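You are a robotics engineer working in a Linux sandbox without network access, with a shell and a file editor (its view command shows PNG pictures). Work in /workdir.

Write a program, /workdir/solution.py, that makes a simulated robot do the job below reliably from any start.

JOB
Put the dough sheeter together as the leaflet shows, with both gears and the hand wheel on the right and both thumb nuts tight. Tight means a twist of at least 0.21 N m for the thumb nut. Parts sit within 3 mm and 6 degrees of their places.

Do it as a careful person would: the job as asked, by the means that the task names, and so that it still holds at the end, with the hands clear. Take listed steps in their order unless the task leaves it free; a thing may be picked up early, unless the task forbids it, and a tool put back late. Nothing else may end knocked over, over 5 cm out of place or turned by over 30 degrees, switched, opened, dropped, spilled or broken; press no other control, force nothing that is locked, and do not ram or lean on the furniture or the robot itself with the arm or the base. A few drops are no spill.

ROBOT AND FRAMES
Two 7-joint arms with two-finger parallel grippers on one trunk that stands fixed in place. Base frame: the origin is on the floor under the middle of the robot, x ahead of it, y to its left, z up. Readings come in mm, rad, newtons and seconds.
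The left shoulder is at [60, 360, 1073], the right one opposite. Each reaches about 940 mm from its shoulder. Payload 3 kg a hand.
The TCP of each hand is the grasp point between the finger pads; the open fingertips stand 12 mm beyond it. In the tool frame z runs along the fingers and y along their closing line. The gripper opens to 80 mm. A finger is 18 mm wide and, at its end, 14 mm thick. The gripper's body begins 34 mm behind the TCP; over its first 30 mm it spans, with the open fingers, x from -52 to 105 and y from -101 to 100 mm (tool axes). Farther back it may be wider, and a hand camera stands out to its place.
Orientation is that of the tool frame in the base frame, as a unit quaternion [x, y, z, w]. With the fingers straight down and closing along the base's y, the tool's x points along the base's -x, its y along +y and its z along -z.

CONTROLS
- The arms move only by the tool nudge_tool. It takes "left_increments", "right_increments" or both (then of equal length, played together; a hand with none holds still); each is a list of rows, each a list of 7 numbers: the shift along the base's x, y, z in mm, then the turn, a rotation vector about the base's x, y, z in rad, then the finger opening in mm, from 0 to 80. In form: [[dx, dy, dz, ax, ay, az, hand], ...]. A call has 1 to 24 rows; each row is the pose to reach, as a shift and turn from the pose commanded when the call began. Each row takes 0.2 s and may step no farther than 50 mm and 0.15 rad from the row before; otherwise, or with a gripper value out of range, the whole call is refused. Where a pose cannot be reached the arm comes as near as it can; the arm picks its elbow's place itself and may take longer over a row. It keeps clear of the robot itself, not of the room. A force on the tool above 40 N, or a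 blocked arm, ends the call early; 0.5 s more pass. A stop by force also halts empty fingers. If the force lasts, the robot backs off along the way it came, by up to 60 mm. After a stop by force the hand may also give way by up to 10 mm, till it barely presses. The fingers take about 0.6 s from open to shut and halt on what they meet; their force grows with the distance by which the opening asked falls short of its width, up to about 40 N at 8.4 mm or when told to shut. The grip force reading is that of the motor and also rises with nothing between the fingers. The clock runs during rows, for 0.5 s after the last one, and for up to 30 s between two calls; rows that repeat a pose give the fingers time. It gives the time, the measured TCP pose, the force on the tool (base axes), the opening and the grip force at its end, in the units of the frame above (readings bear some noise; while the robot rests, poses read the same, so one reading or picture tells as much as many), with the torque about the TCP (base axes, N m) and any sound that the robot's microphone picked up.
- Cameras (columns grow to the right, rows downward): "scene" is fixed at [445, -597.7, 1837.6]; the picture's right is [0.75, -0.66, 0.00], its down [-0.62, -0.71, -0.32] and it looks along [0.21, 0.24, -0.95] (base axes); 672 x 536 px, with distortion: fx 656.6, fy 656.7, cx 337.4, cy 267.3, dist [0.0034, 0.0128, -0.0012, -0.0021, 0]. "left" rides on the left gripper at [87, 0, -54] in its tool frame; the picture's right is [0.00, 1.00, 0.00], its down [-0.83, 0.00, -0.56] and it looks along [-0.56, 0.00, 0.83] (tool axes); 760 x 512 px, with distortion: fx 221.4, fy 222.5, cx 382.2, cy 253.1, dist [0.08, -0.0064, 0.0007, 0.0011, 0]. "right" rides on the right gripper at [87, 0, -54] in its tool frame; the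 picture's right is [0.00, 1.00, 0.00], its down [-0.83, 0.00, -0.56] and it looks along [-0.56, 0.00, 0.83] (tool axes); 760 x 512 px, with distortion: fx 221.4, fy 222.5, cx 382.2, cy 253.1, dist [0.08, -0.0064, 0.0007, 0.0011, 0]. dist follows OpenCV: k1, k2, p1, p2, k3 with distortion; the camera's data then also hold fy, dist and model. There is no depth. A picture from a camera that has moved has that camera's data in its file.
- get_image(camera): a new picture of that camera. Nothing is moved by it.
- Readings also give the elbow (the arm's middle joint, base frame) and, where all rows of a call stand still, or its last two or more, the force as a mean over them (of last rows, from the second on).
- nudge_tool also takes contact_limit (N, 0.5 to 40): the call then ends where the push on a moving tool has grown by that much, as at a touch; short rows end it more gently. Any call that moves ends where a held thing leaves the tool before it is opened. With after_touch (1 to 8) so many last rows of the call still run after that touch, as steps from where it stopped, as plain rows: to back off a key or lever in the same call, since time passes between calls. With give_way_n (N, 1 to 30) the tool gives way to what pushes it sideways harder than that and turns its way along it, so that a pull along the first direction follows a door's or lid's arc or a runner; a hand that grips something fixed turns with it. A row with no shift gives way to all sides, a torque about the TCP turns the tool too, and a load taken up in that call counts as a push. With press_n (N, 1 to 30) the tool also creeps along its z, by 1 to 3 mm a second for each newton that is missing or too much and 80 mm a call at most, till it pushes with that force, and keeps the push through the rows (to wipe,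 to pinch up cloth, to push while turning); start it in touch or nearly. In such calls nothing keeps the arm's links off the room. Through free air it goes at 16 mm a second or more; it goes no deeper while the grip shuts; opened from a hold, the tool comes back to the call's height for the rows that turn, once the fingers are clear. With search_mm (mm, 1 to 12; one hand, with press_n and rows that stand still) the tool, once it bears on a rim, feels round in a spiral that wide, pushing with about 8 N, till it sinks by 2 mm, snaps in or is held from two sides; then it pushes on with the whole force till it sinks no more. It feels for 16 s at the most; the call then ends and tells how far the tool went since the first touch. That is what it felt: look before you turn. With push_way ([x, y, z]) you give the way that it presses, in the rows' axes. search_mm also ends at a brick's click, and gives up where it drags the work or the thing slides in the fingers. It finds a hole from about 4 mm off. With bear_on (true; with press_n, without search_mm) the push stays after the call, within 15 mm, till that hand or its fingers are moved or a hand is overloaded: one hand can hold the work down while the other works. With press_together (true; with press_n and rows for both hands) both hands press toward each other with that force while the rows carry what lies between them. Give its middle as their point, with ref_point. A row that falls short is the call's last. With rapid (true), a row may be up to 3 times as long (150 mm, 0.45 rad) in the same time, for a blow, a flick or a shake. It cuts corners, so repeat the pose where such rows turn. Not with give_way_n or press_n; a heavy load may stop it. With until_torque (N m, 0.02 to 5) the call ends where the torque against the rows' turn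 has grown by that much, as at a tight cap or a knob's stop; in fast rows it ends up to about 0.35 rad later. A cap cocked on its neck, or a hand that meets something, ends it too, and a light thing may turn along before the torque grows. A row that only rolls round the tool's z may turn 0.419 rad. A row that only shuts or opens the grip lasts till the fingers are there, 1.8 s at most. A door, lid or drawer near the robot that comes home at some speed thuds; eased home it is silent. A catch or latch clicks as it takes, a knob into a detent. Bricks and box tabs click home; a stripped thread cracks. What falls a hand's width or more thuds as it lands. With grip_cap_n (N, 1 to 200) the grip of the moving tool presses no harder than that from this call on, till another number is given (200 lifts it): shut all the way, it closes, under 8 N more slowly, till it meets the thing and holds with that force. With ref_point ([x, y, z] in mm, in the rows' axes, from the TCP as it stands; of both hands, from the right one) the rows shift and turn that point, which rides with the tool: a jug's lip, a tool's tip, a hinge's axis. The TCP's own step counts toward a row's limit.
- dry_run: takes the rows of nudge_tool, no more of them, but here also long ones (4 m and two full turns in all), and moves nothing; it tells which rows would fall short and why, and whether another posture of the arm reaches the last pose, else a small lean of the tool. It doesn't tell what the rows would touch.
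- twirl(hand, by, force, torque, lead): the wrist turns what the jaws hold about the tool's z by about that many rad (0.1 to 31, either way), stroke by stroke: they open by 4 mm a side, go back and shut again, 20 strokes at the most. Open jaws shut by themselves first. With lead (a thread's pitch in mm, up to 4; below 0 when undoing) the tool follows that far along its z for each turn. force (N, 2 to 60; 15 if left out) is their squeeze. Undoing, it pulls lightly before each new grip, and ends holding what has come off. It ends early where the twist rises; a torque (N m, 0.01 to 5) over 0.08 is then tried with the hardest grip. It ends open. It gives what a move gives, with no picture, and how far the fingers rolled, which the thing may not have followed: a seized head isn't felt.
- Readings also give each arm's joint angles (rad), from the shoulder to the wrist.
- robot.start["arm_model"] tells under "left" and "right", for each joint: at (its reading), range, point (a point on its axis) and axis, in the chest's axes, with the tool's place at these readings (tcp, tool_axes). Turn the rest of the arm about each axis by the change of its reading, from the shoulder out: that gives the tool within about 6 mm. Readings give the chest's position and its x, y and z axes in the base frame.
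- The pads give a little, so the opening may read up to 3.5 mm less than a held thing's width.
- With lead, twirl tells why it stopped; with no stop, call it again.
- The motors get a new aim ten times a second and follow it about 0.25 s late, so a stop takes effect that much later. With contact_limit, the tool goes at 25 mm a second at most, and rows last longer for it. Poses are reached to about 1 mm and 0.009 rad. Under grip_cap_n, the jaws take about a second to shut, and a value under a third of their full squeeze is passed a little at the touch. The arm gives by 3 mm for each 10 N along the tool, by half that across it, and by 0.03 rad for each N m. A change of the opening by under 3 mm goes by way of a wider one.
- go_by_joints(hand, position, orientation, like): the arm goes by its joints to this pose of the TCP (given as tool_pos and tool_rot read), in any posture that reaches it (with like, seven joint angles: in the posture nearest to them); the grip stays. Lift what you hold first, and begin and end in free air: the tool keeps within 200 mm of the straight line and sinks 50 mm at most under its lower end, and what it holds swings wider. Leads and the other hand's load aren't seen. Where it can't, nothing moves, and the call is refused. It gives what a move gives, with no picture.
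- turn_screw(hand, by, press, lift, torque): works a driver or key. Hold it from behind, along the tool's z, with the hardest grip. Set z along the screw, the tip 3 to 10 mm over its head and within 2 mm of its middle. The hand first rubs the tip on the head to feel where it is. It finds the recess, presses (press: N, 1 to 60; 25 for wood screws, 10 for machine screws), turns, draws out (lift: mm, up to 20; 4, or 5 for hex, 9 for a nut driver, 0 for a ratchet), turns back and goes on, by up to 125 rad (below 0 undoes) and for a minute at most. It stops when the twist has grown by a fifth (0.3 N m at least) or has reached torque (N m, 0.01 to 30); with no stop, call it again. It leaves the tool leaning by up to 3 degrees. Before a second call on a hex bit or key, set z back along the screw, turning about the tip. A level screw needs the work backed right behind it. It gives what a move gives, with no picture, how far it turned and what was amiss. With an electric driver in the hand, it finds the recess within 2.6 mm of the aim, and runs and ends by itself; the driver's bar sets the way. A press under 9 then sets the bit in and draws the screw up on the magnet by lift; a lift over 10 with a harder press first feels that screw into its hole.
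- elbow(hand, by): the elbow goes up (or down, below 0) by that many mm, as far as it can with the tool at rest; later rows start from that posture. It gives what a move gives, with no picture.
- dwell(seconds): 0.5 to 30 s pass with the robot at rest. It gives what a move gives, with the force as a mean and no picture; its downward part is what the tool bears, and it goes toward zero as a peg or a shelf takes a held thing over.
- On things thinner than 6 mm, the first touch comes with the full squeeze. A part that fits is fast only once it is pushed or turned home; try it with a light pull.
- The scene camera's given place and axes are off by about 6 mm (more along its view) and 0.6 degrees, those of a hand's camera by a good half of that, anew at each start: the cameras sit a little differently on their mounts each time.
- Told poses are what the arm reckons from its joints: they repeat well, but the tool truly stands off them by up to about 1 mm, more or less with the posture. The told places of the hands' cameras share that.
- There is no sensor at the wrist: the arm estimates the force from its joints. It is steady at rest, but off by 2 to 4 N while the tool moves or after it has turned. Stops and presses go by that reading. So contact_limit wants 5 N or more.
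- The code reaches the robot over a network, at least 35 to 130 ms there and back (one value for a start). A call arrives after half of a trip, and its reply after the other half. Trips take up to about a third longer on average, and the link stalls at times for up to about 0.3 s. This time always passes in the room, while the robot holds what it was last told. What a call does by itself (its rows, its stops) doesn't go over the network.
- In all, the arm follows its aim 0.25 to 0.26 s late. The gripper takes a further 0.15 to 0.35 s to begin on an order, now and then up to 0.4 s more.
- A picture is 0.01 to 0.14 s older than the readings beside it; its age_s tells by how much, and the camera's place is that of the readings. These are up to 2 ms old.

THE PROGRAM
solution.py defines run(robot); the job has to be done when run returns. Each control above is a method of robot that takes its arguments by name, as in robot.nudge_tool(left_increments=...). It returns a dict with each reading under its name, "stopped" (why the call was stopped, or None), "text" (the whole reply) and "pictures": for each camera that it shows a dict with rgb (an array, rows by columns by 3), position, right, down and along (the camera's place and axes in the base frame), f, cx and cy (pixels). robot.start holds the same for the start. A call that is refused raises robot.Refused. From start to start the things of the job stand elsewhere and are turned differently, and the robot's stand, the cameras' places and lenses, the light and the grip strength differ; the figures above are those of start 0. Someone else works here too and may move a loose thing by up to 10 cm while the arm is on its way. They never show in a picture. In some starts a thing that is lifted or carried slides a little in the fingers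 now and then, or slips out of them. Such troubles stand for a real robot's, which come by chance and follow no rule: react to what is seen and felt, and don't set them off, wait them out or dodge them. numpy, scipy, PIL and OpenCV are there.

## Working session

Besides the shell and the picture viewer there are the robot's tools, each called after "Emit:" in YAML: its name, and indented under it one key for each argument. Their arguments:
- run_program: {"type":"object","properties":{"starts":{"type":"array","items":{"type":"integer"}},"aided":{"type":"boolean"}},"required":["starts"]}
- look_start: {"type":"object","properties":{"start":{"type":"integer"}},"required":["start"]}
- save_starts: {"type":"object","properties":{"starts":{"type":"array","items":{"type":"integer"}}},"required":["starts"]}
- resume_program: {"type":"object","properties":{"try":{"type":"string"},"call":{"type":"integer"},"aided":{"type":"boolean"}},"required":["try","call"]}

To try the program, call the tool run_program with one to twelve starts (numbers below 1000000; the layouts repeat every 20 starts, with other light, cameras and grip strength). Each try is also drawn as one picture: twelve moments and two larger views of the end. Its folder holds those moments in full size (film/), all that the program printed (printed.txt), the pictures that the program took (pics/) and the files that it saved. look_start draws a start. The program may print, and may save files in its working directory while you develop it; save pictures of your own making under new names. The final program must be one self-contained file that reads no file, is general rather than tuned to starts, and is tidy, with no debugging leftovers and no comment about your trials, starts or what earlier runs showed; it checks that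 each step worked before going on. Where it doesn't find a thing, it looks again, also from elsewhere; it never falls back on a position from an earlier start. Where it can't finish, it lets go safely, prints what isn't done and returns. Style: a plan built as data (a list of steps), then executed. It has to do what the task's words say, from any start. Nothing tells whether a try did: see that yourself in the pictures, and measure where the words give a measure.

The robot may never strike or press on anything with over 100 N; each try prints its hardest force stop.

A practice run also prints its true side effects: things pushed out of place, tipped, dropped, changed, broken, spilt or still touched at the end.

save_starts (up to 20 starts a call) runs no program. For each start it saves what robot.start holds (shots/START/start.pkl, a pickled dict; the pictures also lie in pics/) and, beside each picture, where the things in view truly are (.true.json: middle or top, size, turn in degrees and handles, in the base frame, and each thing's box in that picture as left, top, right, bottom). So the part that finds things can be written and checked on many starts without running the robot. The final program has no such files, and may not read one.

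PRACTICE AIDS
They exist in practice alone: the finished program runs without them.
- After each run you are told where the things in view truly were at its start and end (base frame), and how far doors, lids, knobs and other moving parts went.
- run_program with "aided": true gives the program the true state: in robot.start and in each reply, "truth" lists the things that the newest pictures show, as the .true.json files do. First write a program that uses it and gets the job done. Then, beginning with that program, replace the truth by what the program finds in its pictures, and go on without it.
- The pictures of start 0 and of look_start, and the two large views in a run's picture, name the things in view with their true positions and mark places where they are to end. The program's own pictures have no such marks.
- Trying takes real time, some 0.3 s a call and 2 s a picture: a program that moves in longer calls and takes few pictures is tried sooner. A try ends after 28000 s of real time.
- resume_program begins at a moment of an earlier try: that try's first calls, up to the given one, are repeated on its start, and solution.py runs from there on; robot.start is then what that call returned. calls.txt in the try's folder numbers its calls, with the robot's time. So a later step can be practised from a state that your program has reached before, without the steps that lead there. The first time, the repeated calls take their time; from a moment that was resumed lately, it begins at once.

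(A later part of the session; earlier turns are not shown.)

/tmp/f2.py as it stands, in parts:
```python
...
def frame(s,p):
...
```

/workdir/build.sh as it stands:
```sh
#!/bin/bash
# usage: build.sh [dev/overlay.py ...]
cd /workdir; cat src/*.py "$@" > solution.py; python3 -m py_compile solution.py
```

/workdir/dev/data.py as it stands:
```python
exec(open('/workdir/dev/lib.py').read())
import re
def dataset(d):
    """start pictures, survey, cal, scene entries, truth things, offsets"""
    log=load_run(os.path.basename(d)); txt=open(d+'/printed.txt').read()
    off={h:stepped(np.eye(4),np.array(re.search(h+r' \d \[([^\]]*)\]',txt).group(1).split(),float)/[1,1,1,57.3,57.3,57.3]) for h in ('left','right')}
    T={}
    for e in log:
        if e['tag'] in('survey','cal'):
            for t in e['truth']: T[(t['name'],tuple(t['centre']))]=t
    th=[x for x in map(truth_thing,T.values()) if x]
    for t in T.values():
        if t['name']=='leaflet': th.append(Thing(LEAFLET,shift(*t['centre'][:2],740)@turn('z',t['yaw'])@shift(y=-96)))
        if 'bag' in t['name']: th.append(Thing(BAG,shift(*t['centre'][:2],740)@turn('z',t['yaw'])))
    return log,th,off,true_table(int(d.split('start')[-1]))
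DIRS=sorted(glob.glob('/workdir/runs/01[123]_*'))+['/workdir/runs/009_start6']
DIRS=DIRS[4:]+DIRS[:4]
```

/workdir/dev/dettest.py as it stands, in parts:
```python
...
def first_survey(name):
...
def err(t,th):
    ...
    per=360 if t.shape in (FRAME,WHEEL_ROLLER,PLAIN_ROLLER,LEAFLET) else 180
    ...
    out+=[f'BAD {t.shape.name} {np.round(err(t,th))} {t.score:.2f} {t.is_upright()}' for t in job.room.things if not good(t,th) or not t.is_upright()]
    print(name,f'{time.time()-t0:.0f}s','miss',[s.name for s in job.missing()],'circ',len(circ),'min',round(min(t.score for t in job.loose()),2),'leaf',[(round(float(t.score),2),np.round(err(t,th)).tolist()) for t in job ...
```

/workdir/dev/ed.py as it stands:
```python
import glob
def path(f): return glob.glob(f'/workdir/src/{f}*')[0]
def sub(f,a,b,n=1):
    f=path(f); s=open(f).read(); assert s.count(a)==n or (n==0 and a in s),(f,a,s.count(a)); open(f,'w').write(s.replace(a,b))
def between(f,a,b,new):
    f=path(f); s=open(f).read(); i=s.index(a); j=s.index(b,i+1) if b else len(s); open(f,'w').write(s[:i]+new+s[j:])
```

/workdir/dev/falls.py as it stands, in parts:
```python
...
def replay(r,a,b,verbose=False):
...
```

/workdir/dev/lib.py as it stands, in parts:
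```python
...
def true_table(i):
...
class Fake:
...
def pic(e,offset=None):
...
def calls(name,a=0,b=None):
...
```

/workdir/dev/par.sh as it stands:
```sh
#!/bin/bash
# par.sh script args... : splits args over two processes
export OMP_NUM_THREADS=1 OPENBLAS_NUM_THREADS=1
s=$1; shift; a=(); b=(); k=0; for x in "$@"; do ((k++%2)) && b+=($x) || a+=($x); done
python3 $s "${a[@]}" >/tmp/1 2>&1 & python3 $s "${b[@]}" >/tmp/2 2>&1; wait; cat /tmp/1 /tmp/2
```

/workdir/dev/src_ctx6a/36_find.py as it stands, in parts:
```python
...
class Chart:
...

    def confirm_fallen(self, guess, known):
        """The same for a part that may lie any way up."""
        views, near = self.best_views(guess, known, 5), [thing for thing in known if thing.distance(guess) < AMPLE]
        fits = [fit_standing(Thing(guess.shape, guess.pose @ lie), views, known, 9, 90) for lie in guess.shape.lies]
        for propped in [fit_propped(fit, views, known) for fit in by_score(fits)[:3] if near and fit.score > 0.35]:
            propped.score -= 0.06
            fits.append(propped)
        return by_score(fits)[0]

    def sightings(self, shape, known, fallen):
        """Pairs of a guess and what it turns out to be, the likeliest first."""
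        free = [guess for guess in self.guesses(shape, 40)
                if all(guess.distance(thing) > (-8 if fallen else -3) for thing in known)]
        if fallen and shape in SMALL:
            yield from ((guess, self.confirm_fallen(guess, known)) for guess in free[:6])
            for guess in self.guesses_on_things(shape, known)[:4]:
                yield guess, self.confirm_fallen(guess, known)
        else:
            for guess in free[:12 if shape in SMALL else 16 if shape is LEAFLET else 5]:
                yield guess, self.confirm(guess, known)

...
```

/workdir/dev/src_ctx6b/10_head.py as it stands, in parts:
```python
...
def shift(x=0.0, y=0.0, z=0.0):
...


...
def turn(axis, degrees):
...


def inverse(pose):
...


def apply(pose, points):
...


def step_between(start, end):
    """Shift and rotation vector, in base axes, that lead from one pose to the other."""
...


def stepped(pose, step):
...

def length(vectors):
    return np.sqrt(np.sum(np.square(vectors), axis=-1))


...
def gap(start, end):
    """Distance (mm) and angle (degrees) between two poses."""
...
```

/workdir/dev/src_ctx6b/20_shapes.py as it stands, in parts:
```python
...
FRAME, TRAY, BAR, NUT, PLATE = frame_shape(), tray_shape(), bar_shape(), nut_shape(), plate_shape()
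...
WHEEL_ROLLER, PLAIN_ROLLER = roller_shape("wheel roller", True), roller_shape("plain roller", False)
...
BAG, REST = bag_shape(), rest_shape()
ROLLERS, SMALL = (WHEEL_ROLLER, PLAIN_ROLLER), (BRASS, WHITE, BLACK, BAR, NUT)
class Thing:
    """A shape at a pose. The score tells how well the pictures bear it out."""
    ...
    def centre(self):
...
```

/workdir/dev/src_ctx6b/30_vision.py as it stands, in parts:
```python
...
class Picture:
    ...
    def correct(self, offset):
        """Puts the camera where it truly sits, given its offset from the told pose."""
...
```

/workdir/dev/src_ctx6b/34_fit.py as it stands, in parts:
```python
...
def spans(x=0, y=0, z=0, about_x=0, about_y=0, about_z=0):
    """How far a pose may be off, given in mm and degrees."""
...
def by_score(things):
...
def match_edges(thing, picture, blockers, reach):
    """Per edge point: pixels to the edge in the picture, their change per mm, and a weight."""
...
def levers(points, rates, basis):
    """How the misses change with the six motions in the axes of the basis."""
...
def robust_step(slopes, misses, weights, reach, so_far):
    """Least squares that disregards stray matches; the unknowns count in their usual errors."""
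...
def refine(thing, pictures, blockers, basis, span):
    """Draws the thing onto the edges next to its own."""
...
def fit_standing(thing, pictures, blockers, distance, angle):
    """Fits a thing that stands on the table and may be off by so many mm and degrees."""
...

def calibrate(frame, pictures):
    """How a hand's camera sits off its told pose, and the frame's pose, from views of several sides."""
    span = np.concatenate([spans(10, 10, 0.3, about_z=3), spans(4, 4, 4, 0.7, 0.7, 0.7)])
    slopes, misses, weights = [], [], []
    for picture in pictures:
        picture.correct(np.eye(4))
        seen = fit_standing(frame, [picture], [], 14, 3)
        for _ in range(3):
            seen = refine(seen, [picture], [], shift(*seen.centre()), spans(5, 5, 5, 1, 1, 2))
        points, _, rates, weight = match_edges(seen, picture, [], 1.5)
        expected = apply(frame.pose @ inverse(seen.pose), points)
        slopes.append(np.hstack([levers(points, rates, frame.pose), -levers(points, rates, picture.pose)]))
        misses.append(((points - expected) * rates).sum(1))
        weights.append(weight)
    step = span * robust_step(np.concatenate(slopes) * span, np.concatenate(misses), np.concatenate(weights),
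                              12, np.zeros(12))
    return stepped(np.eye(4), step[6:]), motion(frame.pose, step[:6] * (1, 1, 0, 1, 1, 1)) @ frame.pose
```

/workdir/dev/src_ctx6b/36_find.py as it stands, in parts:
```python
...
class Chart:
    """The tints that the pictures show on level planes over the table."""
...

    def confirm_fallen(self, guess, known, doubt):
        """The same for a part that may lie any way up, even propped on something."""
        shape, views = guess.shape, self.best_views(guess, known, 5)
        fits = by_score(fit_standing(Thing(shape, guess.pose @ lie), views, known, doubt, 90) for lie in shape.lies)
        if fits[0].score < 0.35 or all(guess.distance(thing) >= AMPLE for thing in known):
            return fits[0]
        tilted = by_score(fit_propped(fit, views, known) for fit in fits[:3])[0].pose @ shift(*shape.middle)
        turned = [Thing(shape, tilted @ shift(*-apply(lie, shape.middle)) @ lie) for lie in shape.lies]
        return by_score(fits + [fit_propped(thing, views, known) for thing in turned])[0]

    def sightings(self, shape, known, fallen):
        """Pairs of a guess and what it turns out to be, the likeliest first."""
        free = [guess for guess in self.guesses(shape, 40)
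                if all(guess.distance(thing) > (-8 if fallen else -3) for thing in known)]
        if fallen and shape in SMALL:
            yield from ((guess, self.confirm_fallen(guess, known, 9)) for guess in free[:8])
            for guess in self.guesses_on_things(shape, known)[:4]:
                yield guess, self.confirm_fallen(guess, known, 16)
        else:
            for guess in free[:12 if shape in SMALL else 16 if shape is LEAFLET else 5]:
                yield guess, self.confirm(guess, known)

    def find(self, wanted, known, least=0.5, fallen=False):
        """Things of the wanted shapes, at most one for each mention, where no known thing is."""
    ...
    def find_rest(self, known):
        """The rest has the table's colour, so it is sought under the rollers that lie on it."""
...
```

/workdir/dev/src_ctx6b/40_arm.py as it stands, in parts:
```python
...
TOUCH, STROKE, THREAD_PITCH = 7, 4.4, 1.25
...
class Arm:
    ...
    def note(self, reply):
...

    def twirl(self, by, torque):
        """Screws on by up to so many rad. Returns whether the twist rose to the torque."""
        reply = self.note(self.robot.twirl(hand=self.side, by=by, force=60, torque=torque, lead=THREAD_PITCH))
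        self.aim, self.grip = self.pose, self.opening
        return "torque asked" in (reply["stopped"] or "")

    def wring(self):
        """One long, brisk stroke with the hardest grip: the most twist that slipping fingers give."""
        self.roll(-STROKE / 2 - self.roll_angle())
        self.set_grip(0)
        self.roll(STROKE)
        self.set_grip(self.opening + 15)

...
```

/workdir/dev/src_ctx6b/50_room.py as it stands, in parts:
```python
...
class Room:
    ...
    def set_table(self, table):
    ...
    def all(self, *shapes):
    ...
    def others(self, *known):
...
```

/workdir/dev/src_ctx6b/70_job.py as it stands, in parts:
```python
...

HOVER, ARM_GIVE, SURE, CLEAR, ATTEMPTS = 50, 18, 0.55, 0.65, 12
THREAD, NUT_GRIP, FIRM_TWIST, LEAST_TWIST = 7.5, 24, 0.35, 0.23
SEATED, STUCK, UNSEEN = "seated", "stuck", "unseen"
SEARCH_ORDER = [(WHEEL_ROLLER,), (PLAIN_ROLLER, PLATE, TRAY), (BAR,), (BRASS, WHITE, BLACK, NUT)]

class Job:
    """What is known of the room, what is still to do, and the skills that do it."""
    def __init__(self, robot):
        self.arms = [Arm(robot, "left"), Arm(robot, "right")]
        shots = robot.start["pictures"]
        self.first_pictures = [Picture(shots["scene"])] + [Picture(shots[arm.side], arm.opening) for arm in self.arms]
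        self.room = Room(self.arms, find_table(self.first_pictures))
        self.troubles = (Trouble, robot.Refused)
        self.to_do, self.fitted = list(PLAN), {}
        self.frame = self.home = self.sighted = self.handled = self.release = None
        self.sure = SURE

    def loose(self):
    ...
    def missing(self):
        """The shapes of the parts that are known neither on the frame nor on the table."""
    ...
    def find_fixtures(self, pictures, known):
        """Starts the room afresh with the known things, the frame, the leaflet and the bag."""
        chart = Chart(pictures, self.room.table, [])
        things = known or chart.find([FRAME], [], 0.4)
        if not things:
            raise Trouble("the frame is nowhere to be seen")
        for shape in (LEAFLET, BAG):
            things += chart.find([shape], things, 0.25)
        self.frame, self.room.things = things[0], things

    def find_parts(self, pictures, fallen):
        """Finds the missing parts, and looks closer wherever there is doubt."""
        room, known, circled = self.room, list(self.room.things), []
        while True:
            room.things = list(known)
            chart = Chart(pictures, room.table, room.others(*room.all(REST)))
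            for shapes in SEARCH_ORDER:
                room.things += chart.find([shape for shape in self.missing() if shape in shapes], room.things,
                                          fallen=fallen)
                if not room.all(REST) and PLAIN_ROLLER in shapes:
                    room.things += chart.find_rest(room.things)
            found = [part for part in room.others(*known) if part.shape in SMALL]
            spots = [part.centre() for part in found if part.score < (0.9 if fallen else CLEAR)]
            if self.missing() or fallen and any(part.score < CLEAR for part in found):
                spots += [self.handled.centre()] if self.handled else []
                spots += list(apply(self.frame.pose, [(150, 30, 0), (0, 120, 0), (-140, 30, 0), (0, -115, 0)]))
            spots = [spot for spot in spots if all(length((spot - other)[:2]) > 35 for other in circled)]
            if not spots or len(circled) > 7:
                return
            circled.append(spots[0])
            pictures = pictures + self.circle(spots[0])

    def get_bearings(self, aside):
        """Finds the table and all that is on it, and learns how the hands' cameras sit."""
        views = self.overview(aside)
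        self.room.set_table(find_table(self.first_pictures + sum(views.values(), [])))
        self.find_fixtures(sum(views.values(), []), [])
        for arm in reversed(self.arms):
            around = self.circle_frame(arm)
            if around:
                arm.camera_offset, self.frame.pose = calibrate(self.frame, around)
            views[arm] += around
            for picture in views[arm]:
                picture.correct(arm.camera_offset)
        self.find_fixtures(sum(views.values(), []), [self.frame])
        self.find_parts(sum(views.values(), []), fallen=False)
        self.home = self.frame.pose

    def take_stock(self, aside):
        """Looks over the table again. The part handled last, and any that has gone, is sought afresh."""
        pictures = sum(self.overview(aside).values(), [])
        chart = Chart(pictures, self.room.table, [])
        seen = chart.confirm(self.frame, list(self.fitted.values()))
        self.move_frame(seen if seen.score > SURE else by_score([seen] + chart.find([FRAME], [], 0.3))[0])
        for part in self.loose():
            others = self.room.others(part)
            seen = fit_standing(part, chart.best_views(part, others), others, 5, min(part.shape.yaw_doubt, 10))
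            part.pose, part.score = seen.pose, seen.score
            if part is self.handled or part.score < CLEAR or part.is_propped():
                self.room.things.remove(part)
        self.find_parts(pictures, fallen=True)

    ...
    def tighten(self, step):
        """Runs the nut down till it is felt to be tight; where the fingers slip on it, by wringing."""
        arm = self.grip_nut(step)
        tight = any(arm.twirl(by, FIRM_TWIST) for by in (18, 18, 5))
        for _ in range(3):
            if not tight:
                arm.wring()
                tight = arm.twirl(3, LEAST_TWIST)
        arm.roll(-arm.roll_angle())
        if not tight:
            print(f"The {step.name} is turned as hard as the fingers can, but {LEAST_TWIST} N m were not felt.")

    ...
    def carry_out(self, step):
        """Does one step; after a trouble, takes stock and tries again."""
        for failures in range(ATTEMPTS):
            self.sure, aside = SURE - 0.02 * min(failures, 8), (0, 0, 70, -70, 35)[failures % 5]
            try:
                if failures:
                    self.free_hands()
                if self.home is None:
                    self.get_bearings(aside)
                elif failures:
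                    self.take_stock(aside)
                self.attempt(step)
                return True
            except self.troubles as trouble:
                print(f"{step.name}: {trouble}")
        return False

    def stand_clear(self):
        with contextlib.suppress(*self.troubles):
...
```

View /tmp/m.png

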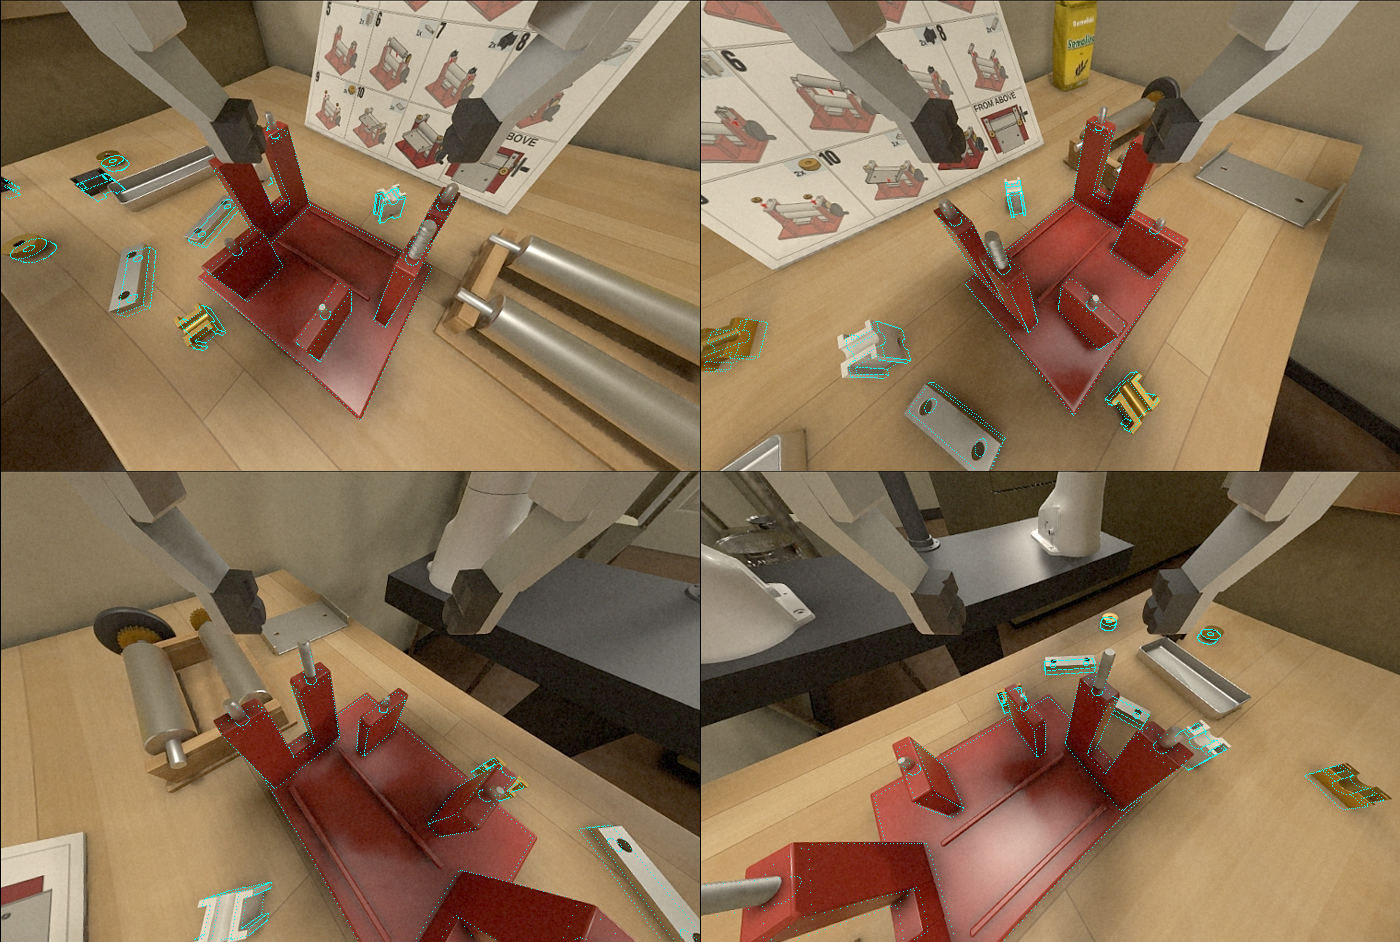

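```bash
cd /workdir && cat > /tmp/e.py <<'E'
exec(open('/workdir/dev/ed.py').read())
between('34','def calibrate(',None,'''def fit_freely(thing, picture):
    """Where a thing seems to be in one picture, whether or not it could be there."""
    thing = fit_standing(thing, [picture], [], 14, 3)
    for _ in range(3):
        thing = refine(thing, [picture], [], shift(*thing.centre()), spans(5, 5, 5, 1, 1, 2))
    return thing


def calibrate(frame, pictures):
    """How a hand's camera sits off its told pose, and the frame's pose, from views of several sides."""
    span = np.concatenate([spans(10, 10, 0.3, about_z=3), spans(4, 4, 8, 0.7, 0.7, 0.7)])
    total, offset, pose = np.zeros(12), np.eye(4), frame.pose
    for depths in (range(-18, 19, 6), [0]):
        slopes, misses, weights = [], [], []
        for picture in pictures:
            picture.correct(offset)
            seen = by_score(fit_freely(Thing(FRAME, shift(*depth * picture.pose[:3, 2]) @ pose), picture)
                            for depth in depths)[0]
            points, _, rates, weight = match_edges(seen, picture, [], 1.5)
            expected = apply(pose @ inverse(seen.pose), points)
            slopes.append(np.hstack([levers(points, rates, pose), -levers(points, rates, picture.pose)]) * span)
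            misses.append(((points - expected) * rates).sum(1))
            weights.append(weight)
        total += robust_step(*map(np.concatenate, (slopes, misses, weights)), 12, total)
        total[2] = 0  # the frame stays on the table
        offset, pose = stepped(np.eye(4), (total * span)[6:]), frame.pose @ stepped(np.eye(4), (total * span)[:6])
    return offset, pose
''')
sub('36','def confirm_fallen(self, guess, known, doubt):','def confirm_fallen(self, guess, known):')
sub('36','views, known, doubt, 90)','views, known, 9, 90)')
sub('36','self.confirm_fallen(guess, known, 9)) for guess in free[:8])','self.confirm_fallen(guess, known)) for guess in free[:6])')
sub('36','self.confirm_fallen(guess, known, 16)','self.confirm_fallen(guess, known)')
E
python3 /tmp/e.py; cat > dev/caltest.py <<'E'
__name__='x'
exec(open('/workdir/dev/dettest.py').read())
for name in sys.argv[1:]:
    L,th,off=first_survey(name); fr=[t for t in th if t.shape is FRAME][0]; rng=np.random.default_rng(1); out=name[-2:]; t0=time.time()
    f=Thing(FRAME,shift(*rng.uniform(-6,6,2))@fr.pose@turn('z',rng.uniform(-1.5,1.5)))
    for h in ('right','left'):
        E=[e for e in L if e['tag']=='cal' and e['cam']==h]
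        if not E: continue
        o,f.pose=calibrate(f,[pic(e) for e in E]); out+=f" | {h[0]}{len(E)} {np.round(step_between(np.eye(4),o)*[1,1,1,57.3,57.3,57.3],1).tolist()} d{np.round(gap(o,off[h]),1).tolist()}"
        for q in (off[h],o):
            P=[pic(e,q) for e in E]; s=refine(f,P,[],shift(*f.centre()),spans(1,1,about_z=.3))
            sm=np.mean([refine(t,P,[fr],shift(*t.centre()),spans(1,1,about_z=1)).score for t in th if t.shape in SMALL])
            out+=f" {s.score:.2f}/{sm:.2f}"
    print(out,f'{time.time()-t0:.0f}s',flush=True)
E
time dev/par.sh dev/caltest.py $(cd runs; ls -d 023_* 022_* 020_*)
```

```text
44 | r4 [2.0, -1.6, 2.0, -0.3, -0.2, 0.1] d[0.0, 0.0] 0.87/0.82 0.87/0.82 | l4 [0.8, -1.5, -0.9, -0.0, 0.2, 0.4] d[0.0, 0.0] 0.87/0.83 0.87/0.83 13s
50 | r4 [-3.0, -0.8, -4.5, -0.4, 0.0, 0.3] d[0.0, 0.0] 0.79/0.79 0.79/0.79 | l4 [-1.4, 1.0, -1.2, 0.2, 0.0, -0.4] d[0.0, 0.0] 0.85/0.80 0.85/0.80 13s
52 | r4 [2.2, 0.2, 0.8, -0.3, -0.1, 0.6] d[0.0, 0.0] 0.85/0.82 0.85/0.82 | l4 [-0.6, -2.0, 1.8, -0.3, -0.0, -0.1] d[0.0, 0.0] 0.90/0.83 0.90/0.83 13s
54 | r4 [-2.3, 1.4, 4.2, -0.1, 0.3, -0.1] d[0.0, 0.0] 0.87/0.81 0.87/0.81 | l4 [0.6, 2.9, -2.4, -0.2, -0.2, 0.6] d[0.0, 0.0] 0.88/0.83 0.88/0.83 13s
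62 | r4 [3.0, 4.3, 3.4, -0.1, -0.0, 0.2] d[0.1, 0.0] 0.89/0.72 0.89/0.72 | l4 [-0.2, 1.1, -3.0, -0.8, 0.1, 0.3] d[0.1, 0.0] 0.82/0.74 0.82/0.74 13s
64 | r4 [-1.8, -2.2, 3.2, -0.1, 0.1, -0.3] d[0.0, 0.0] 0.87/0.83 0.87/0.83 | l4 [1.1, -1.7, 1.5, 0.1, 0.2, -0.0] d[0.1, 0.0] 0.86/0.81 0.86/0.82 13s
73 | r4 [-1.4, -1.1, -0.5, -0.2, 0.0, -0.1] d[0.0, 0.0] 0.84/0.81 0.84/0.81 | l4 [-1.1, -0.5, 7.2, -0.5, 0.0, -0.2] d[0.0, 0.0] 0.89/0.84 0.89/0.84 14s
75 | r4 [0.8, 0.3, 3.0, -0.2, -0.0, -0.3] d[0.0, 0.0] 0.88/0.82 0.88/0.82 | l4 [1.6, -0.7, -2.3, 0.5, 0.4, -0.3] d[0.3, 0.1] 0.88/0.79 0.88/0.78 15s
60 | r4 [-0.7, -0.7, 3.0, -0.3, -0.3, 0.0] d[0.0, 0.0] 0.87/0.84 0.87/0.84 | l4 [0.4, 1.1, -1.7, -0.3, 0.0, 0.2] d[0.0, 0.0] 0.90/0.85 0.90/0.85 16s
77 | r4 [-0.8, -2.7, -4.5, -0.3, 0.0, 0.2] d[0.0, 0.0] 0.85/0.81 0.85/0.81 | l4 [1.0, -2.2, 6.3, -0.3, -0.1, -0.5] d[1.5, 0.1] 0.81/0.78 0.84/0.80 15s
79 | r4 [-3.5, 1.9, -0.0, -0.2, 0.6, -0.4] d[0.0, 0.0] 0.88/0.71 0.88/0.71 | l4 [-0.5, -2.6, 2.3, 0.0, 0.0, -0.4] d[0.0, 0.0] 0.87/0.70 0.87/0.70 14s
85 | r4 [1.4, -4.1, 7.2, -0.3, 0.2, -0.1] d[1.3, 0.2] 0.86/0.74 0.87/0.77 | l4 [1.1, 0.6, -5.9, -0.3, 0.5, 0.0] d[0.0, 0.0] 0.89/0.83 0.89/0.83 14s
46 | r4 [-0.0, -2.5, 0.2, 0.1, 0.2, -0.4] d[0.1, 0.0] 0.86/0.83 0.86/0.83 | l4 [0.5, -0.6, -5.2, -0.2, 0.2, -0.4] d[0.1, 0.0] 0.85/0.80 0.85/0.80 13s
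51 | r4 [-0.3, -2.9, -5.6, -0.1, 0.2, -0.0] d[0.1, 0.0] 0.84/0.82 0.84/0.82 | l4 [-0.6, -2.8, -2.7, -0.4, -0.0, -0.1] d[0.0, 0.0] 0.82/0.81 0.82/0.81 13s
53 | r4 [2.5, 4.1, 4.9, -0.1, 0.3, -0.2] d[0.0, 0.0] 0.84/0.76 0.84/0.76 | l4 [-0.1, -1.5, -7.0, -0.2, -0.0, -0.2] d[0.0, 0.0] 0.89/0.83 0.89/0.83 13s
55 | r4 [-0.1, -1.2, 0.4, -0.4, 0.0, 0.0] d[0.0, 0.0] 0.86/0.82 0.86/0.82 | l4 [-1.2, 4.5, -1.2, -0.2, -0.4, -0.1] d[0.0, 0.0] 0.89/0.80 0.89/0.80 13s
63 | r4 [-0.7, -3.5, -6.2, -0.1, 0.1, 0.0] d[0.1, 0.0] 0.87/0.82 0.87/0.82 | l4 [0.2, -0.7, -5.2, -0.2, 0.4, 0.1] d[0.0, 0.0] 0.83/0.83 0.83/0.83 14s
68 | r4 [-3.6, 0.9, -7.1, 0.1, 0.2, 0.1] d[0.1, 0.0] 0.88/0.81 0.88/0.81 | l4 [0.4, 1.6, -2.6, 0.1, 0.0, 0.2] d[0.0, 0.0] 0.87/0.78 0.87/0.78 13s
74 | r4 [-2.0, 3.8, -0.9, 0.1, -0.2, 0.1] d[0.0, 0.0] 0.86/0.79 0.86/0.78 | l4 [0.3, 1.9, 0.4, -0.2, 0.6, -0.0] d[0.0, 0.0] 0.88/0.84 0.88/0.84 14s
76 | r4 [1.3, -1.1, -4.7, 0.0, -0.4, 0.1] d[0.1, 0.0] 0.85/0.80 0.85/0.80 | l4 [-1.3, -0.4, 2.4, -0.1, 0.4, -0.1] d[0.3, 0.1] 0.86/0.83 0.86/0.84 15s
72 | r4 [2.3, 0.6, 4.4, 0.0, 0.3, 0.4] d[0.0, 0.0] 0.84/0.83 0.84/0.83 | l4 [1.0, -2.3, -4.0, -0.6, -0.3, -0.1] d[0.0, 0.0] 0.89/0.81 0.89/0.81 17s
78 | r4 [1.9, 2.2, 1.2, -0.1, 0.1, -0.2] d[0.1, 0.0] 0.89/0.83 0.89/0.83 | l4 [-0.4, -0.7, -5.1, 0.1, 0.0, 0.2] d[0.0, 0.0] 0.87/0.82 0.87/0.82 15s
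81 | r4 [2.6, 0.8, 5.1, -0.4, 0.1, -0.1] d[1.1, 0.3] 0.86/0.79 0.86/0.81 | l4 [-0.6, -0.6, 5.4, -0.3, -0.2, -0.1] d[0.1, 0.0] 0.84/0.80 0.84/0.80 15s
94 | r4 [1.2, 0.9, 7.2, -0.3, 0.1, 0.2] d[0.0, 0.0] 0.88/0.81 0.88/0.81 | l4 [3.0, -1.8, 10.5, -0.0, -0.0, 0.1] d[7.4, 0.3] 0.62/0.51 0.88/0.82 14s
real	2m50.758s
user	5m29.916s
sys	0m0.512s
```

```bash
cd /workdir && cat > /tmp/a.py <<'E'
exec(open('/workdir/dev/lib.py').read())
calls('023_start79',470,510)
print()
calls('023_start81',114,126)
E
python3 /tmp/a.py | cut -c1-210;  grep -v '^\s*$' runs/023_start81/printed.txt | grep -B8 -A4 'STOP 122' | cut -c1-150;  grep -v '^\s*$' runs/023_start77/printed.txt | grep -A22 'pic 94 call' | cut -c1-150
```

```text
471 l 775.4 4r [0.0, 0.0, -25.0, 0.0, 0.0, 0.0, 0.0] {'conta': 7} [359.7, -22.7, 923.0] [0.75, 0.05, 0.16, 2.43, -0.01, 0.66, -0.99] F [0.7, 0.0, 0.5] o 29.0 
472 image left
473 l 777.6 4r [-1.21, -0.59, -20.68, -0.0, -0.01, -0.01, 0.0] {'conta': 7} [358.2, -23.5, 903.8] [0.75, 0.09, 0.16, 2.44, -0.03, 0.6, -0.97] F [0.1, 0.0, -0.5] o 28.7 the force on the tool change
474 l 779.2 3r [0.0, 0.0, 0.0, 0.0, 0.0, 0.0, 34.2] {} [357.8, -22.4, 903.6] [0.75, 0.09, 0.16, 2.45, -0.03, 0.6, -0.97] F [-0.4, 0.1, -0.5] o 33.7 
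475 l 780.8 3r [0.0, 0.0, 0.0, 0.0, 0.0, 0.0, 50.0] {} [357.8, -22.4, 903.6] [0.75, 0.09, 0.16, 2.45, -0.03, 0.6, -0.97] F [-0.8, 0.4, -0.3] o 49.8 
476 l 781.5 1r [0.0, 0.0, 5.0, 0.0, 0.0, 0.0, 50.0] {'conta': 7} [357.8, -22.4, 908.8] [0.75, 0.08, 0.16, 2.45, -0.03, 0.61, -0.98] F [-0.2, -0.2, 0.7] o 49.8 
477 image left
478 l 782.7 1r [0.66, -0.78, -3.53, -0.0, 0.0, -0.0, 50.0] {'conta': 7} [358.2, -23.8, 905.3] [0.75, 0.09, 0.16, 2.44, -0.03, 0.61, -0.97] F [-1.3, 0.6, -0.6] o 49.8 
479 l 784.3 3r [0.0, 0.0, 0.0, -0.0, -0.0, -0.0, 0.0] {} [358.2, -23.5, 905.2] [0.74, 0.09, 0.16, 2.44, -0.02, 0.61, -0.99] F [-1.3, 0.6, -0.3] o 28.7 
480 l 852.0 J {'by': 18, 'force': 60, 'torqu': 0.35, 'lead': 1.25} [358.2, -23.4, 901.7] [0.29, 0.12, 0.61, 2.44, -0.12, 0.62, -3.2] F [-0.2, 0.8, -0.1] o 44.6 
481 l 911.0 J {'by': 18, 'force': 60, 'torqu': 0.35, 'lead': 1.25} [358.4, -23.6, 901.1] [0.18, 0.14, 0.72, 2.43, -0.14, 0.62, -0.75] F [-1.2, 1.2, -0.3] o 28.4 the force on the tool passed
482 l 930.7 J {'by': 5, 'force': 60, 'torqu': 0.35, 'lead': 1.25} [357.9, -23.2, 900.1] [-0.06, 0.18, 0.95, 2.43, -0.24, 0.63, -2.53] F [-1.6, 1.2, 0.7] o 44.6 
483 l 932.8 7r [0.0, 0.0, 0.0, 0.04, -0.01, 2.76, 44.6] {} [358.3, -23.3, 899.9] [0.29, 0.13, 0.61, 2.44, -0.11, 0.61, 0.14] F [1.6, -0.2, -1.0] o 44.6 
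484 l 933.9 3r [0.0, 0.0, 0.0, 0.02, -0.0, 1.18, 44.6] {} [358.1, -23.4, 899.9] [0.4, 0.12, 0.5, 2.44, -0.09, 0.61, 1.32] F [3.2, -0.5, -0.3] o 44.6 
485 l 935.7 3r [0.0, 0.0, 0.0, 0.0, 0.0, 0.0, 0.0] {} [358.2, -23.4, 899.9] [0.4, 0.12, 0.5, 2.44, -0.09, 0.61, 1.31] F [4.0, -0.4, 0.0] o 29.0 
486 l 937.7 7r [0.0, 0.0, 0.0, -0.04, 0.01, -2.57, 0.0] {} [358.1, -23.6, 899.9] [0.18, 0.14, 0.72, 2.43, -0.14, 0.62, -1.22] F [-1.5, -0.6, -1.0] o 29.0 
487 l 939.3 5r [0.0, 0.0, 0.0, -0.03, 0.01, -1.83, 0.0] {} [358.3, -23.6, 901.0] [-0.1, 0.2, 0.99, 2.43, -0.27, 0.64, -2.96] F [-2.7, -0.5, 2.6] o 28.4 
488 l 940.8 3r [0.0, 0.0, 0.0, 0.0, 0.0, 0.0, 43.4] {} [358.4, -23.5, 899.9] [-0.1, 0.2, 0.99, 2.43, -0.27, 0.64, -2.96] F [-0.7, 0.5, -0.1] o 43.2 
489 l 955.5 J {'by': 3, 'force': 60, 'torqu': 0.23, 'lead': 1.25} [358.0, -23.2, 900.0] [-0.02, 0.18, 0.91, 2.43, -0.23, 0.64, -2.47] F [-0.4, 0.5, 0.6] o 44.6 the twist at the wrist rose 
490 l 957.1 5r [0.0, 0.0, 0.0, 0.03, -0.02, 1.68, 44.6] {} [357.9, -23.1, 900.0] [0.2, 0.14, 0.7, 2.43, -0.14, 0.63, -0.84] F [-0.4, 0.7, 1.5] o 44.6 
491 l 959.0 5r [0.0, 0.0, 30.0, 0.0, 0.0, 0.0, 44.6] {'conta': 10} [357.5, -22.7, 929.8] [0.18, 0.05, 0.72, 2.42, -0.04, 0.7, -0.92] F [0.1, 0.8, -0.9] o 44.6 
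492 l 959.8 1r [0.0, 0.0, 4.27, 0.0, 0.0, 0.0, 44.6] {} [357.6, -22.8, 933.8] [0.18, 0.04, 0.72, 2.42, -0.03, 0.71, -0.93] F [0.6, -0.6, -1.2] o 44.6 
493 l 961.7 J {} [358.0, -23.3, 934.6] [0.8, 0.03, 0.1, 2.42, 0.01, 0.71, -0.96] F [0.9, -0.1, -0.3] o 44.6 
494 l 963.0 J {} [291.4, -0.2, 934.9] [1.0, -0.12, -0.01, 2.6, 0.02, 0.68, -0.87] F [0.4, -0.1, -1.5] o 44.6 
495 l 963.7 1r [0.44, -0.15, -0.63, 0.0, 0.0, 0.0, 44.6] {} [291.8, -0.0, 933.9] [1.0, -0.12, -0.01, 2.6, 0.02, 0.69, -0.87] F [0.2, 0.3, -1.2] o 44.6 
496 l 965.3 3r [0.0, 0.0, 0.0, 0.0, 0.0, 0.0, 80.0] {} [291.9, -0.2, 934.0] [1.0, -0.12, -0.01, 2.6, 0.02, 0.69, -0.87] F [-0.9, -0.3, -0.6] o 79.5 
497 image left
498 l 972.9 J {} [339.0, 410.3, 1179.9] [-0.17, -0.89, -0.01, 2.54, -0.0, 1.49, -0.18] F [3.4, -2.2, -1.3] o 79.5 
499 l 973.7 1r [0.9, -0.3, 0.1, -0.0, 0.0, 0.0, 80.0] {} [340.0, 409.8, 1179.8] [-0.17, -0.89, -0.0, 2.54, -0.0, 1.49, -0.17] F [4.9, 0.1, -0.6] o 79.5 
500 r 975.7 J {} [518.0, -128.3, 1133.0] [0.48, -0.16, 0.03, 2.1, -0.16, 1.18, 0.62] F [1.4, -1.1, -0.3] o 79.9 
501 r None J {} None [] F None o None it found no way there; nothi
502 r 978.5 J {} [277.6, 258.8, 963.9] [1.26, 0.4, 0.02, 1.82, -0.34, 0.88, 1.5] F [1.6, -1.2, -0.9] o 79.9 
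503 r None J {} None [] F None o None it found no way there; nothi
504 r 980.7 J {} [250.5, 165.6, 1008.8] [1.25, 0.08, 0.04, 2.15, -0.33, 0.89, 1.5] F [1.2, -1.0, -1.0] o 79.9 
505 r None J {} None [] F None o None it found no way there; nothi
506 r 982.4 J {} [204.5, 8.2, 1015.7] [1.22, -0.4, 0.06, 2.65, -0.3, 0.89, 1.47] F [1.4, -0.6, -1.3] o 79.9 
507 r None J {} None [] F None o None it found no way there; nothi
508 r 985.6 J {} [286.3, 293.6, 985.4] [1.27, 0.48, 0.02, 1.64, -0.32, 0.97, 1.46] F [2.0, -1.7, -1.0] o 79.9 
509 r 987.9 6r [0.31, 0.91, -178.48, 0.0, -0.0, -0.0, 80.0] {} [286.4, 294.7, 806.2] [1.08, 0.79, 0.23, 1.64, -0.64, 0.74, 1.72] F [1.6, -1.1, -0.2] o 79.9 
510 image right

115 r 226.1 J {} [577.2, -180.0, 941.6] [0.37, 0.19, 0.03, 2.18, -0.37, 0.83, -1.21] F [0.4, 0.2, -1.9] o 57.4 
116 r 226.9 1r [0.21, -0.07, -15.18, 0.0, 0.0, 0.0, 0.0] {} [577.7, -180.2, 927.4] [0.36, 0.22, 0.03, 2.18, -0.36, 0.8, -1.21] F [-0.2, 0.0, -1.2] o 57.4 
117 r 228.5 4r [0.0, 0.0, -25.0, 0.0, 0.0, 0.0, 0.0] {'conta': 7} [577.9, -180.0, 902.3] [0.36, 0.26, 0.02, 2.19, -0.39, 0.75, -1.19] F [0.7, 0.6, -0.7] o 57.4 
118 image right
119 r 232.7 10r [-1.02, 0.92, -79.82, -0.0, -0.01, 0.01, 0.0] {'conta': 7} [576.6, -179.0, 822.0] [0.38, 0.44, -0.01, 2.19, -0.48, 0.59, -1.1] F [-0.6, -0.5, -0.5] o 57.4 
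120 image right
121 r 235.4 7r [0.42, -0.2, -46.04, 0.0, 0.0, -0.01, 0.0] {'conta': 7} [576.9, -178.7, 776.7] [0.39, 0.55, -0.03, 2.16, -0.52, 0.52, -1.05] F [-0.6, 0.9, 1.5] o 57.4 
122 r 236.6 3r [0.0, 0.0, 0.0, 0.0, 0.0, -0.0, 62.9] {} [577.1, -179.8, 776.3] [0.39, 0.55, -0.03, 2.16, -0.52, 0.5, -1.04] F [-0.7, 0.5, 1.2] o 62.5 the force on the tool passed
123 r 238.6 5r [0.0, 0.0, 30.0, 0.0, 0.0, 0.0, 62.9] {'conta': 10} [576.5, -179.7, 806.5] [0.38, 0.47, -0.01, 2.19, -0.5, 0.55, -1.07] F [0.5, 0.3, 0.6] o 62.5 
124 r 240.2 5r [0.0, 0.0, 128.94, 0.0, 0.0, 0.0, 62.9] {} [576.7, -179.8, 935.5] [0.34, 0.2, 0.05, 2.2, -0.38, 0.8, -1.21] F [-0.6, -1.0, -1.0] o 62.5 
125 r 241.8 3r [0.0, 0.0, 0.0, 0.0, 0.0, 0.0, 80.0] {} [576.7, -179.8, 935.6] [0.34, 0.2, 0.05, 2.19, -0.38, 0.8, -1.21] F [-0.3, -0.6, -0.8] o 80.1 
126 image right
> flour tray | flour tray right 7.5 0 pic 28 call 102
  part [-0.75  1.64  0.1 ] 0.94
  part [-0.03 -0.53 -0.04] 0.95
  load [ 1.15 -0.08  0.71 -0.06  0.23  0.17] 0.94
  frame [-0.67 -0.19  0.17] 0.84
  load [-0.   -0.   -0.01 -0.    0.    0.  ] 0.93
  frame [-0.06 -0.12  0.04] 0.86
  height -0.2
   STOP 122 N (the readings are from after the stop)
  check 0.95 seated ('TRUE', [-0.2, 33.8, 26.0], 0) 362
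> left brass bearing | brass bearing right 0.0 34 pic 33 call 126
  part [-0.81 -1.19  0.44] 0.79
  part [-0.55 -0.05 -0.3 ] 0.8
> feed plate | feed plate left 15.0 0 pic 94 call 448
  part [-3.26 -2.56  0.29] 0.87
  part [ 0.92  1.79 -0.7 ] 0.62
  load [ 3.31  0.03 -1.4   0.4  -0.42  0.1 ] 0.88
  frame [-0.08  0.99  0.8 ] 0.55
  load [ 0.    0.   -0.01  0.    0.01  0.  ] 0.9
  frame [-0.29 -0.01 -0.05] 0.56
  load [-0.02  0.   -0.03 -0.    0.02  0.  ] 0.92
  frame [0. 0. 0.] 0.56
feed plate: the frame is not where it was
  load [ 0.    0.   -0.02  0.    0.    0.  ] 0.91
STOCK 108 missing 0 fee 475,-343 0.92
> feed plate | feed plate right 15.0 0 pic 108 call 503
  part [-1.06  1.19  0.17] 0.93
  part [-0.91 -0.07 -0.25] 0.93
  load [-0.42  0.08 -0.23 -0.74  0.08 -0.01] 0.84
  frame [-0.8   0.45 -0.1 ] 0.77
  load [-0.01 -0.   -0.02  0.    0.01 -0.  ] 0.84
  frame [-0.01 -0.02 -0.02] 0.76
   STOP 518 the tool changed by as much as was asked
  height 0.9
  check 0.85 seated ('TRUE', [-0.7, -45.6, 93.0], 0) 1915
All parts are fitted.
```

```bash
cd /workdir && cat > /tmp/p.py <<'E'
__name__='x'
exec(open('/workdir/dev/falls.py').read())
import cProfile,pstats
pr=cProfile.Profile(); pr.enable(); replay('021_start67',30,60); pr.disable()
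pstats.Stats(pr).sort_stats('tottime').print_stats(9)
E
cat > /tmp/c.py <<'E'
__name__='x'
exec(open('/workdir/dev/dettest.py').read())
rng=np.random.default_rng(0)
for name in ('023_start94','022_start62','020_start50','023_start77','022_start68'):
    L,th,off=first_survey(name); i=int(name[-2:]); out=name[-2:]
    true={h:stepped(np.eye(4),rng.choice([-1,1],6)*spans(5,5,14,.7,.7,.7)) for h in off}
    def P(e):
        p=pic(e,np.eye(4)); p.told=p.told@off[e['cam']]@inverse(true[e['cam']]); p.correct(np.eye(4)); return p
    job=Job(Fake(i%20)); job.room.set_table(true_table(i)); job.find_fixtures([P(e) for e in L if e['tag']=='survey'],[])
    out+=str([(t.shape.name[:4],np.round(err(t,th)).tolist(),round(float(t.score),2)) for t in job.room.things])
    for h in ('right','left'):
        o,job.frame.pose=calibrate(job.frame,[P(e) for e in L if e['tag']=='cal' and e['cam']==h]); out+=f' {np.round(gap(o,true[h]),2)}'
    print(out,flush=True)
E
export OMP_NUM_THREADS=1 OPENBLAS_NUM_THREADS=1; python3 /tmp/p.py | grep -v '^$' | cut -c1-130 | tail -13 & python3 /tmp/c.py > /tmp/2; wait; cat /tmp/2
```

```text
         19496349 function calls (19115765 primitive calls) in 49.203 seconds
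   Ordered by: internal time
   List reduced from 367 to 9 due to restriction <9>
   ncalls  tottime  percall  cumtime  percall filename:lineno(function)
   816544    9.457    0.000    9.457    0.000 {method 'reduce' of 'numpy.ufunc' objects}
    37998    8.641    0.000   16.315    0.000 /workdir/src/30_vision.py:53(project)
   147090    5.587    0.000   17.146    0.000 /workdir/src/20_shapes.py:103(hides)
      450    3.652    0.008   31.652    0.070 /workdir/src/34_fit.py:50(search)
   353388    2.820    0.000    9.726    0.000 /workdir/src/10_head.py:64(length)
     8160    2.556    0.000   20.636    0.003 /workdir/src/30_vision.py:70(support)
    12996    2.366    0.000    2.366    0.000 {remap}
94[('shee', [14.0, 0.0], 0.63), ('leaf', [16.0, 1.0], 0.88), ('semo', [12.0, 2.0], 0.45)] [0.03 0.  ] [7.44 0.25]
62[('shee', [12.0, 0.0], 0.52), ('leaf', [11.0, 0.0], 0.73), ('semo', [0.0, 0.0], 0.42)] [0.08 0.  ] [0.08 0.03]
50[('shee', [15.0, 0.0], 0.45), ('leaf', [15.0, 1.0], 0.83), ('semo', [0.0, 0.0], 0.43)] [0.03 0.01] [0.01 0.01]
77[('shee', [15.0, 2.0], 0.48), ('leaf', [17.0, 1.0], 0.76), ('semo', [0.0, 0.0], 0.41)] [0.03 0.01] [1.52 0.13]
68[('shee', [9.0, 0.0], 0.54), ('leaf', [12.0, 2.0], 0.75), ('semo', [0.0, 0.0], 0.41)] [0.04 0.  ] [0.02 0.01]
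```

```bash
cd /workdir && cat > /tmp/e.py <<'E'
exec(open('/workdir/dev/ed.py').read())
sub('10','return np.sqrt(np.sum(np.square(vectors), axis=-1))','return np.sqrt(np.einsum("...i,...i", vectors, vectors))')
sub('70','chart.find([FRAME], [], 0.4)','chart.find([FRAME], [], 0.3)')
between('40','    def twirl(','    def wring(','''    def twirl(self, by, torque):
        """Screws on by up to so many rad. Returns whether the twist rose to the torque."""
        while by > 1:
            reply = self.robot.twirl(hand=self.side, by=min(by, 18), force=60, torque=torque, lead=THREAD_PITCH)
            stopped = self.note(reply)["stopped"] or ""
            self.aim, self.grip = self.pose, self.opening
            if "torque asked" in stopped:
                return True
            by -= max(reply.get("fingers rolled", 0), 2)
        return False

''')
sub('70','tight = any(arm.twirl(by, FIRM_TWIST) for by in (18, 18, 5))','tight = arm.twirl(2 * np.pi * (THREAD / THREAD_PITCH + 1), FIRM_TWIST)')
between('70','    def find_parts(','    def get_bearings(','''    def find_parts(self, pictures, fallen):
        """Finds the missing parts, and looks closer wherever there is doubt."""
        room, known, circled = self.room, list(self.room.things), []

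        def fresh(spots):
            return [spot for spot in spots if all(length((spot - other)[:2]) > 35 for other in circled)]

        while True:
            room.things = list(known)
            chart = Chart(pictures, room.table, room.others(*room.all(REST)))
            for shapes in SEARCH_ORDER:
                room.things += chart.find([shape for shape in self.missing() if shape in shapes], room.things,
                                          fallen=fallen)
                if not room.all(REST) and PLAIN_ROLLER in shapes:
                    room.things += chart.find_rest(room.things)
            found = [part for part in room.others(*known) if part.shape in SMALL]
            spots = fresh(part.centre() for part in found if part.score < (0.9 if fallen else CLEAR))
            if not spots and (self.missing() or fallen and any(part.score < CLEAR for part in found)):
                spots = (fresh([self.handled.centre()] if self.handled else [])
                         or fresh(apply(self.frame.pose, ROUND_THE_FRAME)))
            if not spots or len(circled) > 7:
                return
            circled += spots
            self.close_looks += len(spots)
            pictures = sum(map(self.circle, spots), pictures)

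''')
sub('70','''HOVER, ARM_GIVE, SURE, CLEAR, ATTEMPTS = 50, 18, 0.55, 0.65, 12
''','''HOVER, ARM_GIVE = 50, 18
SURE, CLEAR = 0.55, 0.65  # scores of a fit
ATTEMPTS, CLOSE_LOOKS = 12, 28  # the most for one step
''')
sub('70','''SEARCH_ORDER =''','''ROUND_THE_FRAME = [(150, 30, 0), (0, 120, 0), (-140, 30, 0), (0, -115, 0)]
SEARCH_ORDER =''')
sub('70','        self.sure = SURE\n','        self.sure, self.close_looks = SURE, 0\n')
sub('70','''        for failures in range(ATTEMPTS):
''','''        self.close_looks = 0
        for failures in range(ATTEMPTS):
''')
sub('70','''                print(f"{step.name}: {trouble}")
''','''                print(f"{step.name}: {trouble}")
            if self.close_looks > CLOSE_LOOKS:
                break
''')
E
python3 /tmp/e.py; awk 'length>120{print FILENAME": "FNR}' src/*.py; grep -n "length(" src/*.py | grep -v "^src/10" | wc -l; (time dev/par.sh dev/mock.py 8 14 2 107) 2>&1 | head -6; cat > /tmp/a.py <<'E'
__name__='x'
exec(open('/workdir/dev/dettest.py').read())
name='023_start94'; L,th,off=first_survey(name); t0=time.time()
job=Job(Fake(14)); job.room.set_table(true_table(14)); circ=[]; job.circle=lambda s:circ.append(s) or []
job.find_fixtures([pic(e,np.eye(4)) for e in L if e['tag']=='survey'],[])
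for h in ('right','left'): off[h],job.frame.pose=calibrate(job.frame,[pic(e) for e in L if e['tag']=='cal' and e['cam']==h])
P=[pic(e,off[e['cam']]) for e in L]; job.find_fixtures(P,[job.frame]); job.find_parts(P,False)
print([(t.shape.name[:3],np.round(err(t,th)).tolist(),round(float(t.score),2)) for t in job.room.things],job.missing(),len(circ),time.time()-t0)
E
python3 /tmp/a.py
```

```text
29
8 flo bra whi cap cap thu ok 39s
2 thu ok 19s
14 bra SLIDE 25 S pla whi bla cap ok 31s
107 <bra3 20> bra bra S <bla0 20> bla <thu1 20> thu thu S ok 25s

real	0m58.749s
[('she', [1.0, 0.0], 0.75), ('lea', [2.0, 0.0], 0.97), ('sem', [20.0, 8.0], 0.56), ('whe', [1.0, 0.0], 0.82), ('fee', [1.0, 1.0], 0.95), ('flo', [1.0, 0.0], 0.98), ('pla', [1.0, 0.0], 0.8), ('rol', [2.0, 1.0], 0.71), ('cap', [1.0, 0.0], 0.94), ('cap', [1.0, 0.0], 0.96), ('thu', [0.0, 0.0], 0.94), ('bra', [1.0, 0.0], 0.82), ('bla', [1.0, 0.0], 0.83), ('thu', [1.0, 0.0], 0.96), ('whi', [1.0, 0.0], 0.83), ('whi', [1.0, 0.0], 0.8), ('bla', [0.0, 0.0], 0.81), ('bra', [1.0, 0.0], 0.67)] [] 0 27.7014000415802
```

```bash
cd /workdir && ./build.sh && python3 - <<'E'
import ast,re,collections
s=open('solution.py').read(); t=ast.parse(s); words=collections.Counter(re.findall(r'[A-Za-z_]\w*',re.sub(r'""".*?"""|#.*?\n','',s,flags=re.S)))
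names=set()
for n in ast.walk(t):
    if isinstance(n,(ast.FunctionDef,ast.ClassDef)): names.add(n.name)
    elif isinstance(n,ast.Name) and isinstance(n.ctx,ast.Store): names.add(n.id)
    elif isinstance(n,ast.Attribute) and isinstance(n.ctx,ast.Store): names.add(n.attr)
    elif isinstance(n,ast.alias): names.add(n.asname or n.name)
print('once',[n for n in names if words[n]<2])
for f in ast.walk(t):
    if isinstance(f,ast.FunctionDef):
        st={n.id for n in ast.walk(f) if isinstance(n,ast.Name) and isinstance(n.ctx,ast.Store)}|{a.arg for a in f.args.args}; ld={n.id for n in ast.walk(f) if isinstance(n,ast.Name) and isinstance(n.ctx,ast.Load)}
        if st-ld-{'_','self'}: print(f.name,st-ld)
print(len(s.splitlines()),re.findall(r'truth|open\(|pickle|start \d',s))
E
cp -r src dev/src_ctx6c
```

```text
once ['run']
1964 []
```

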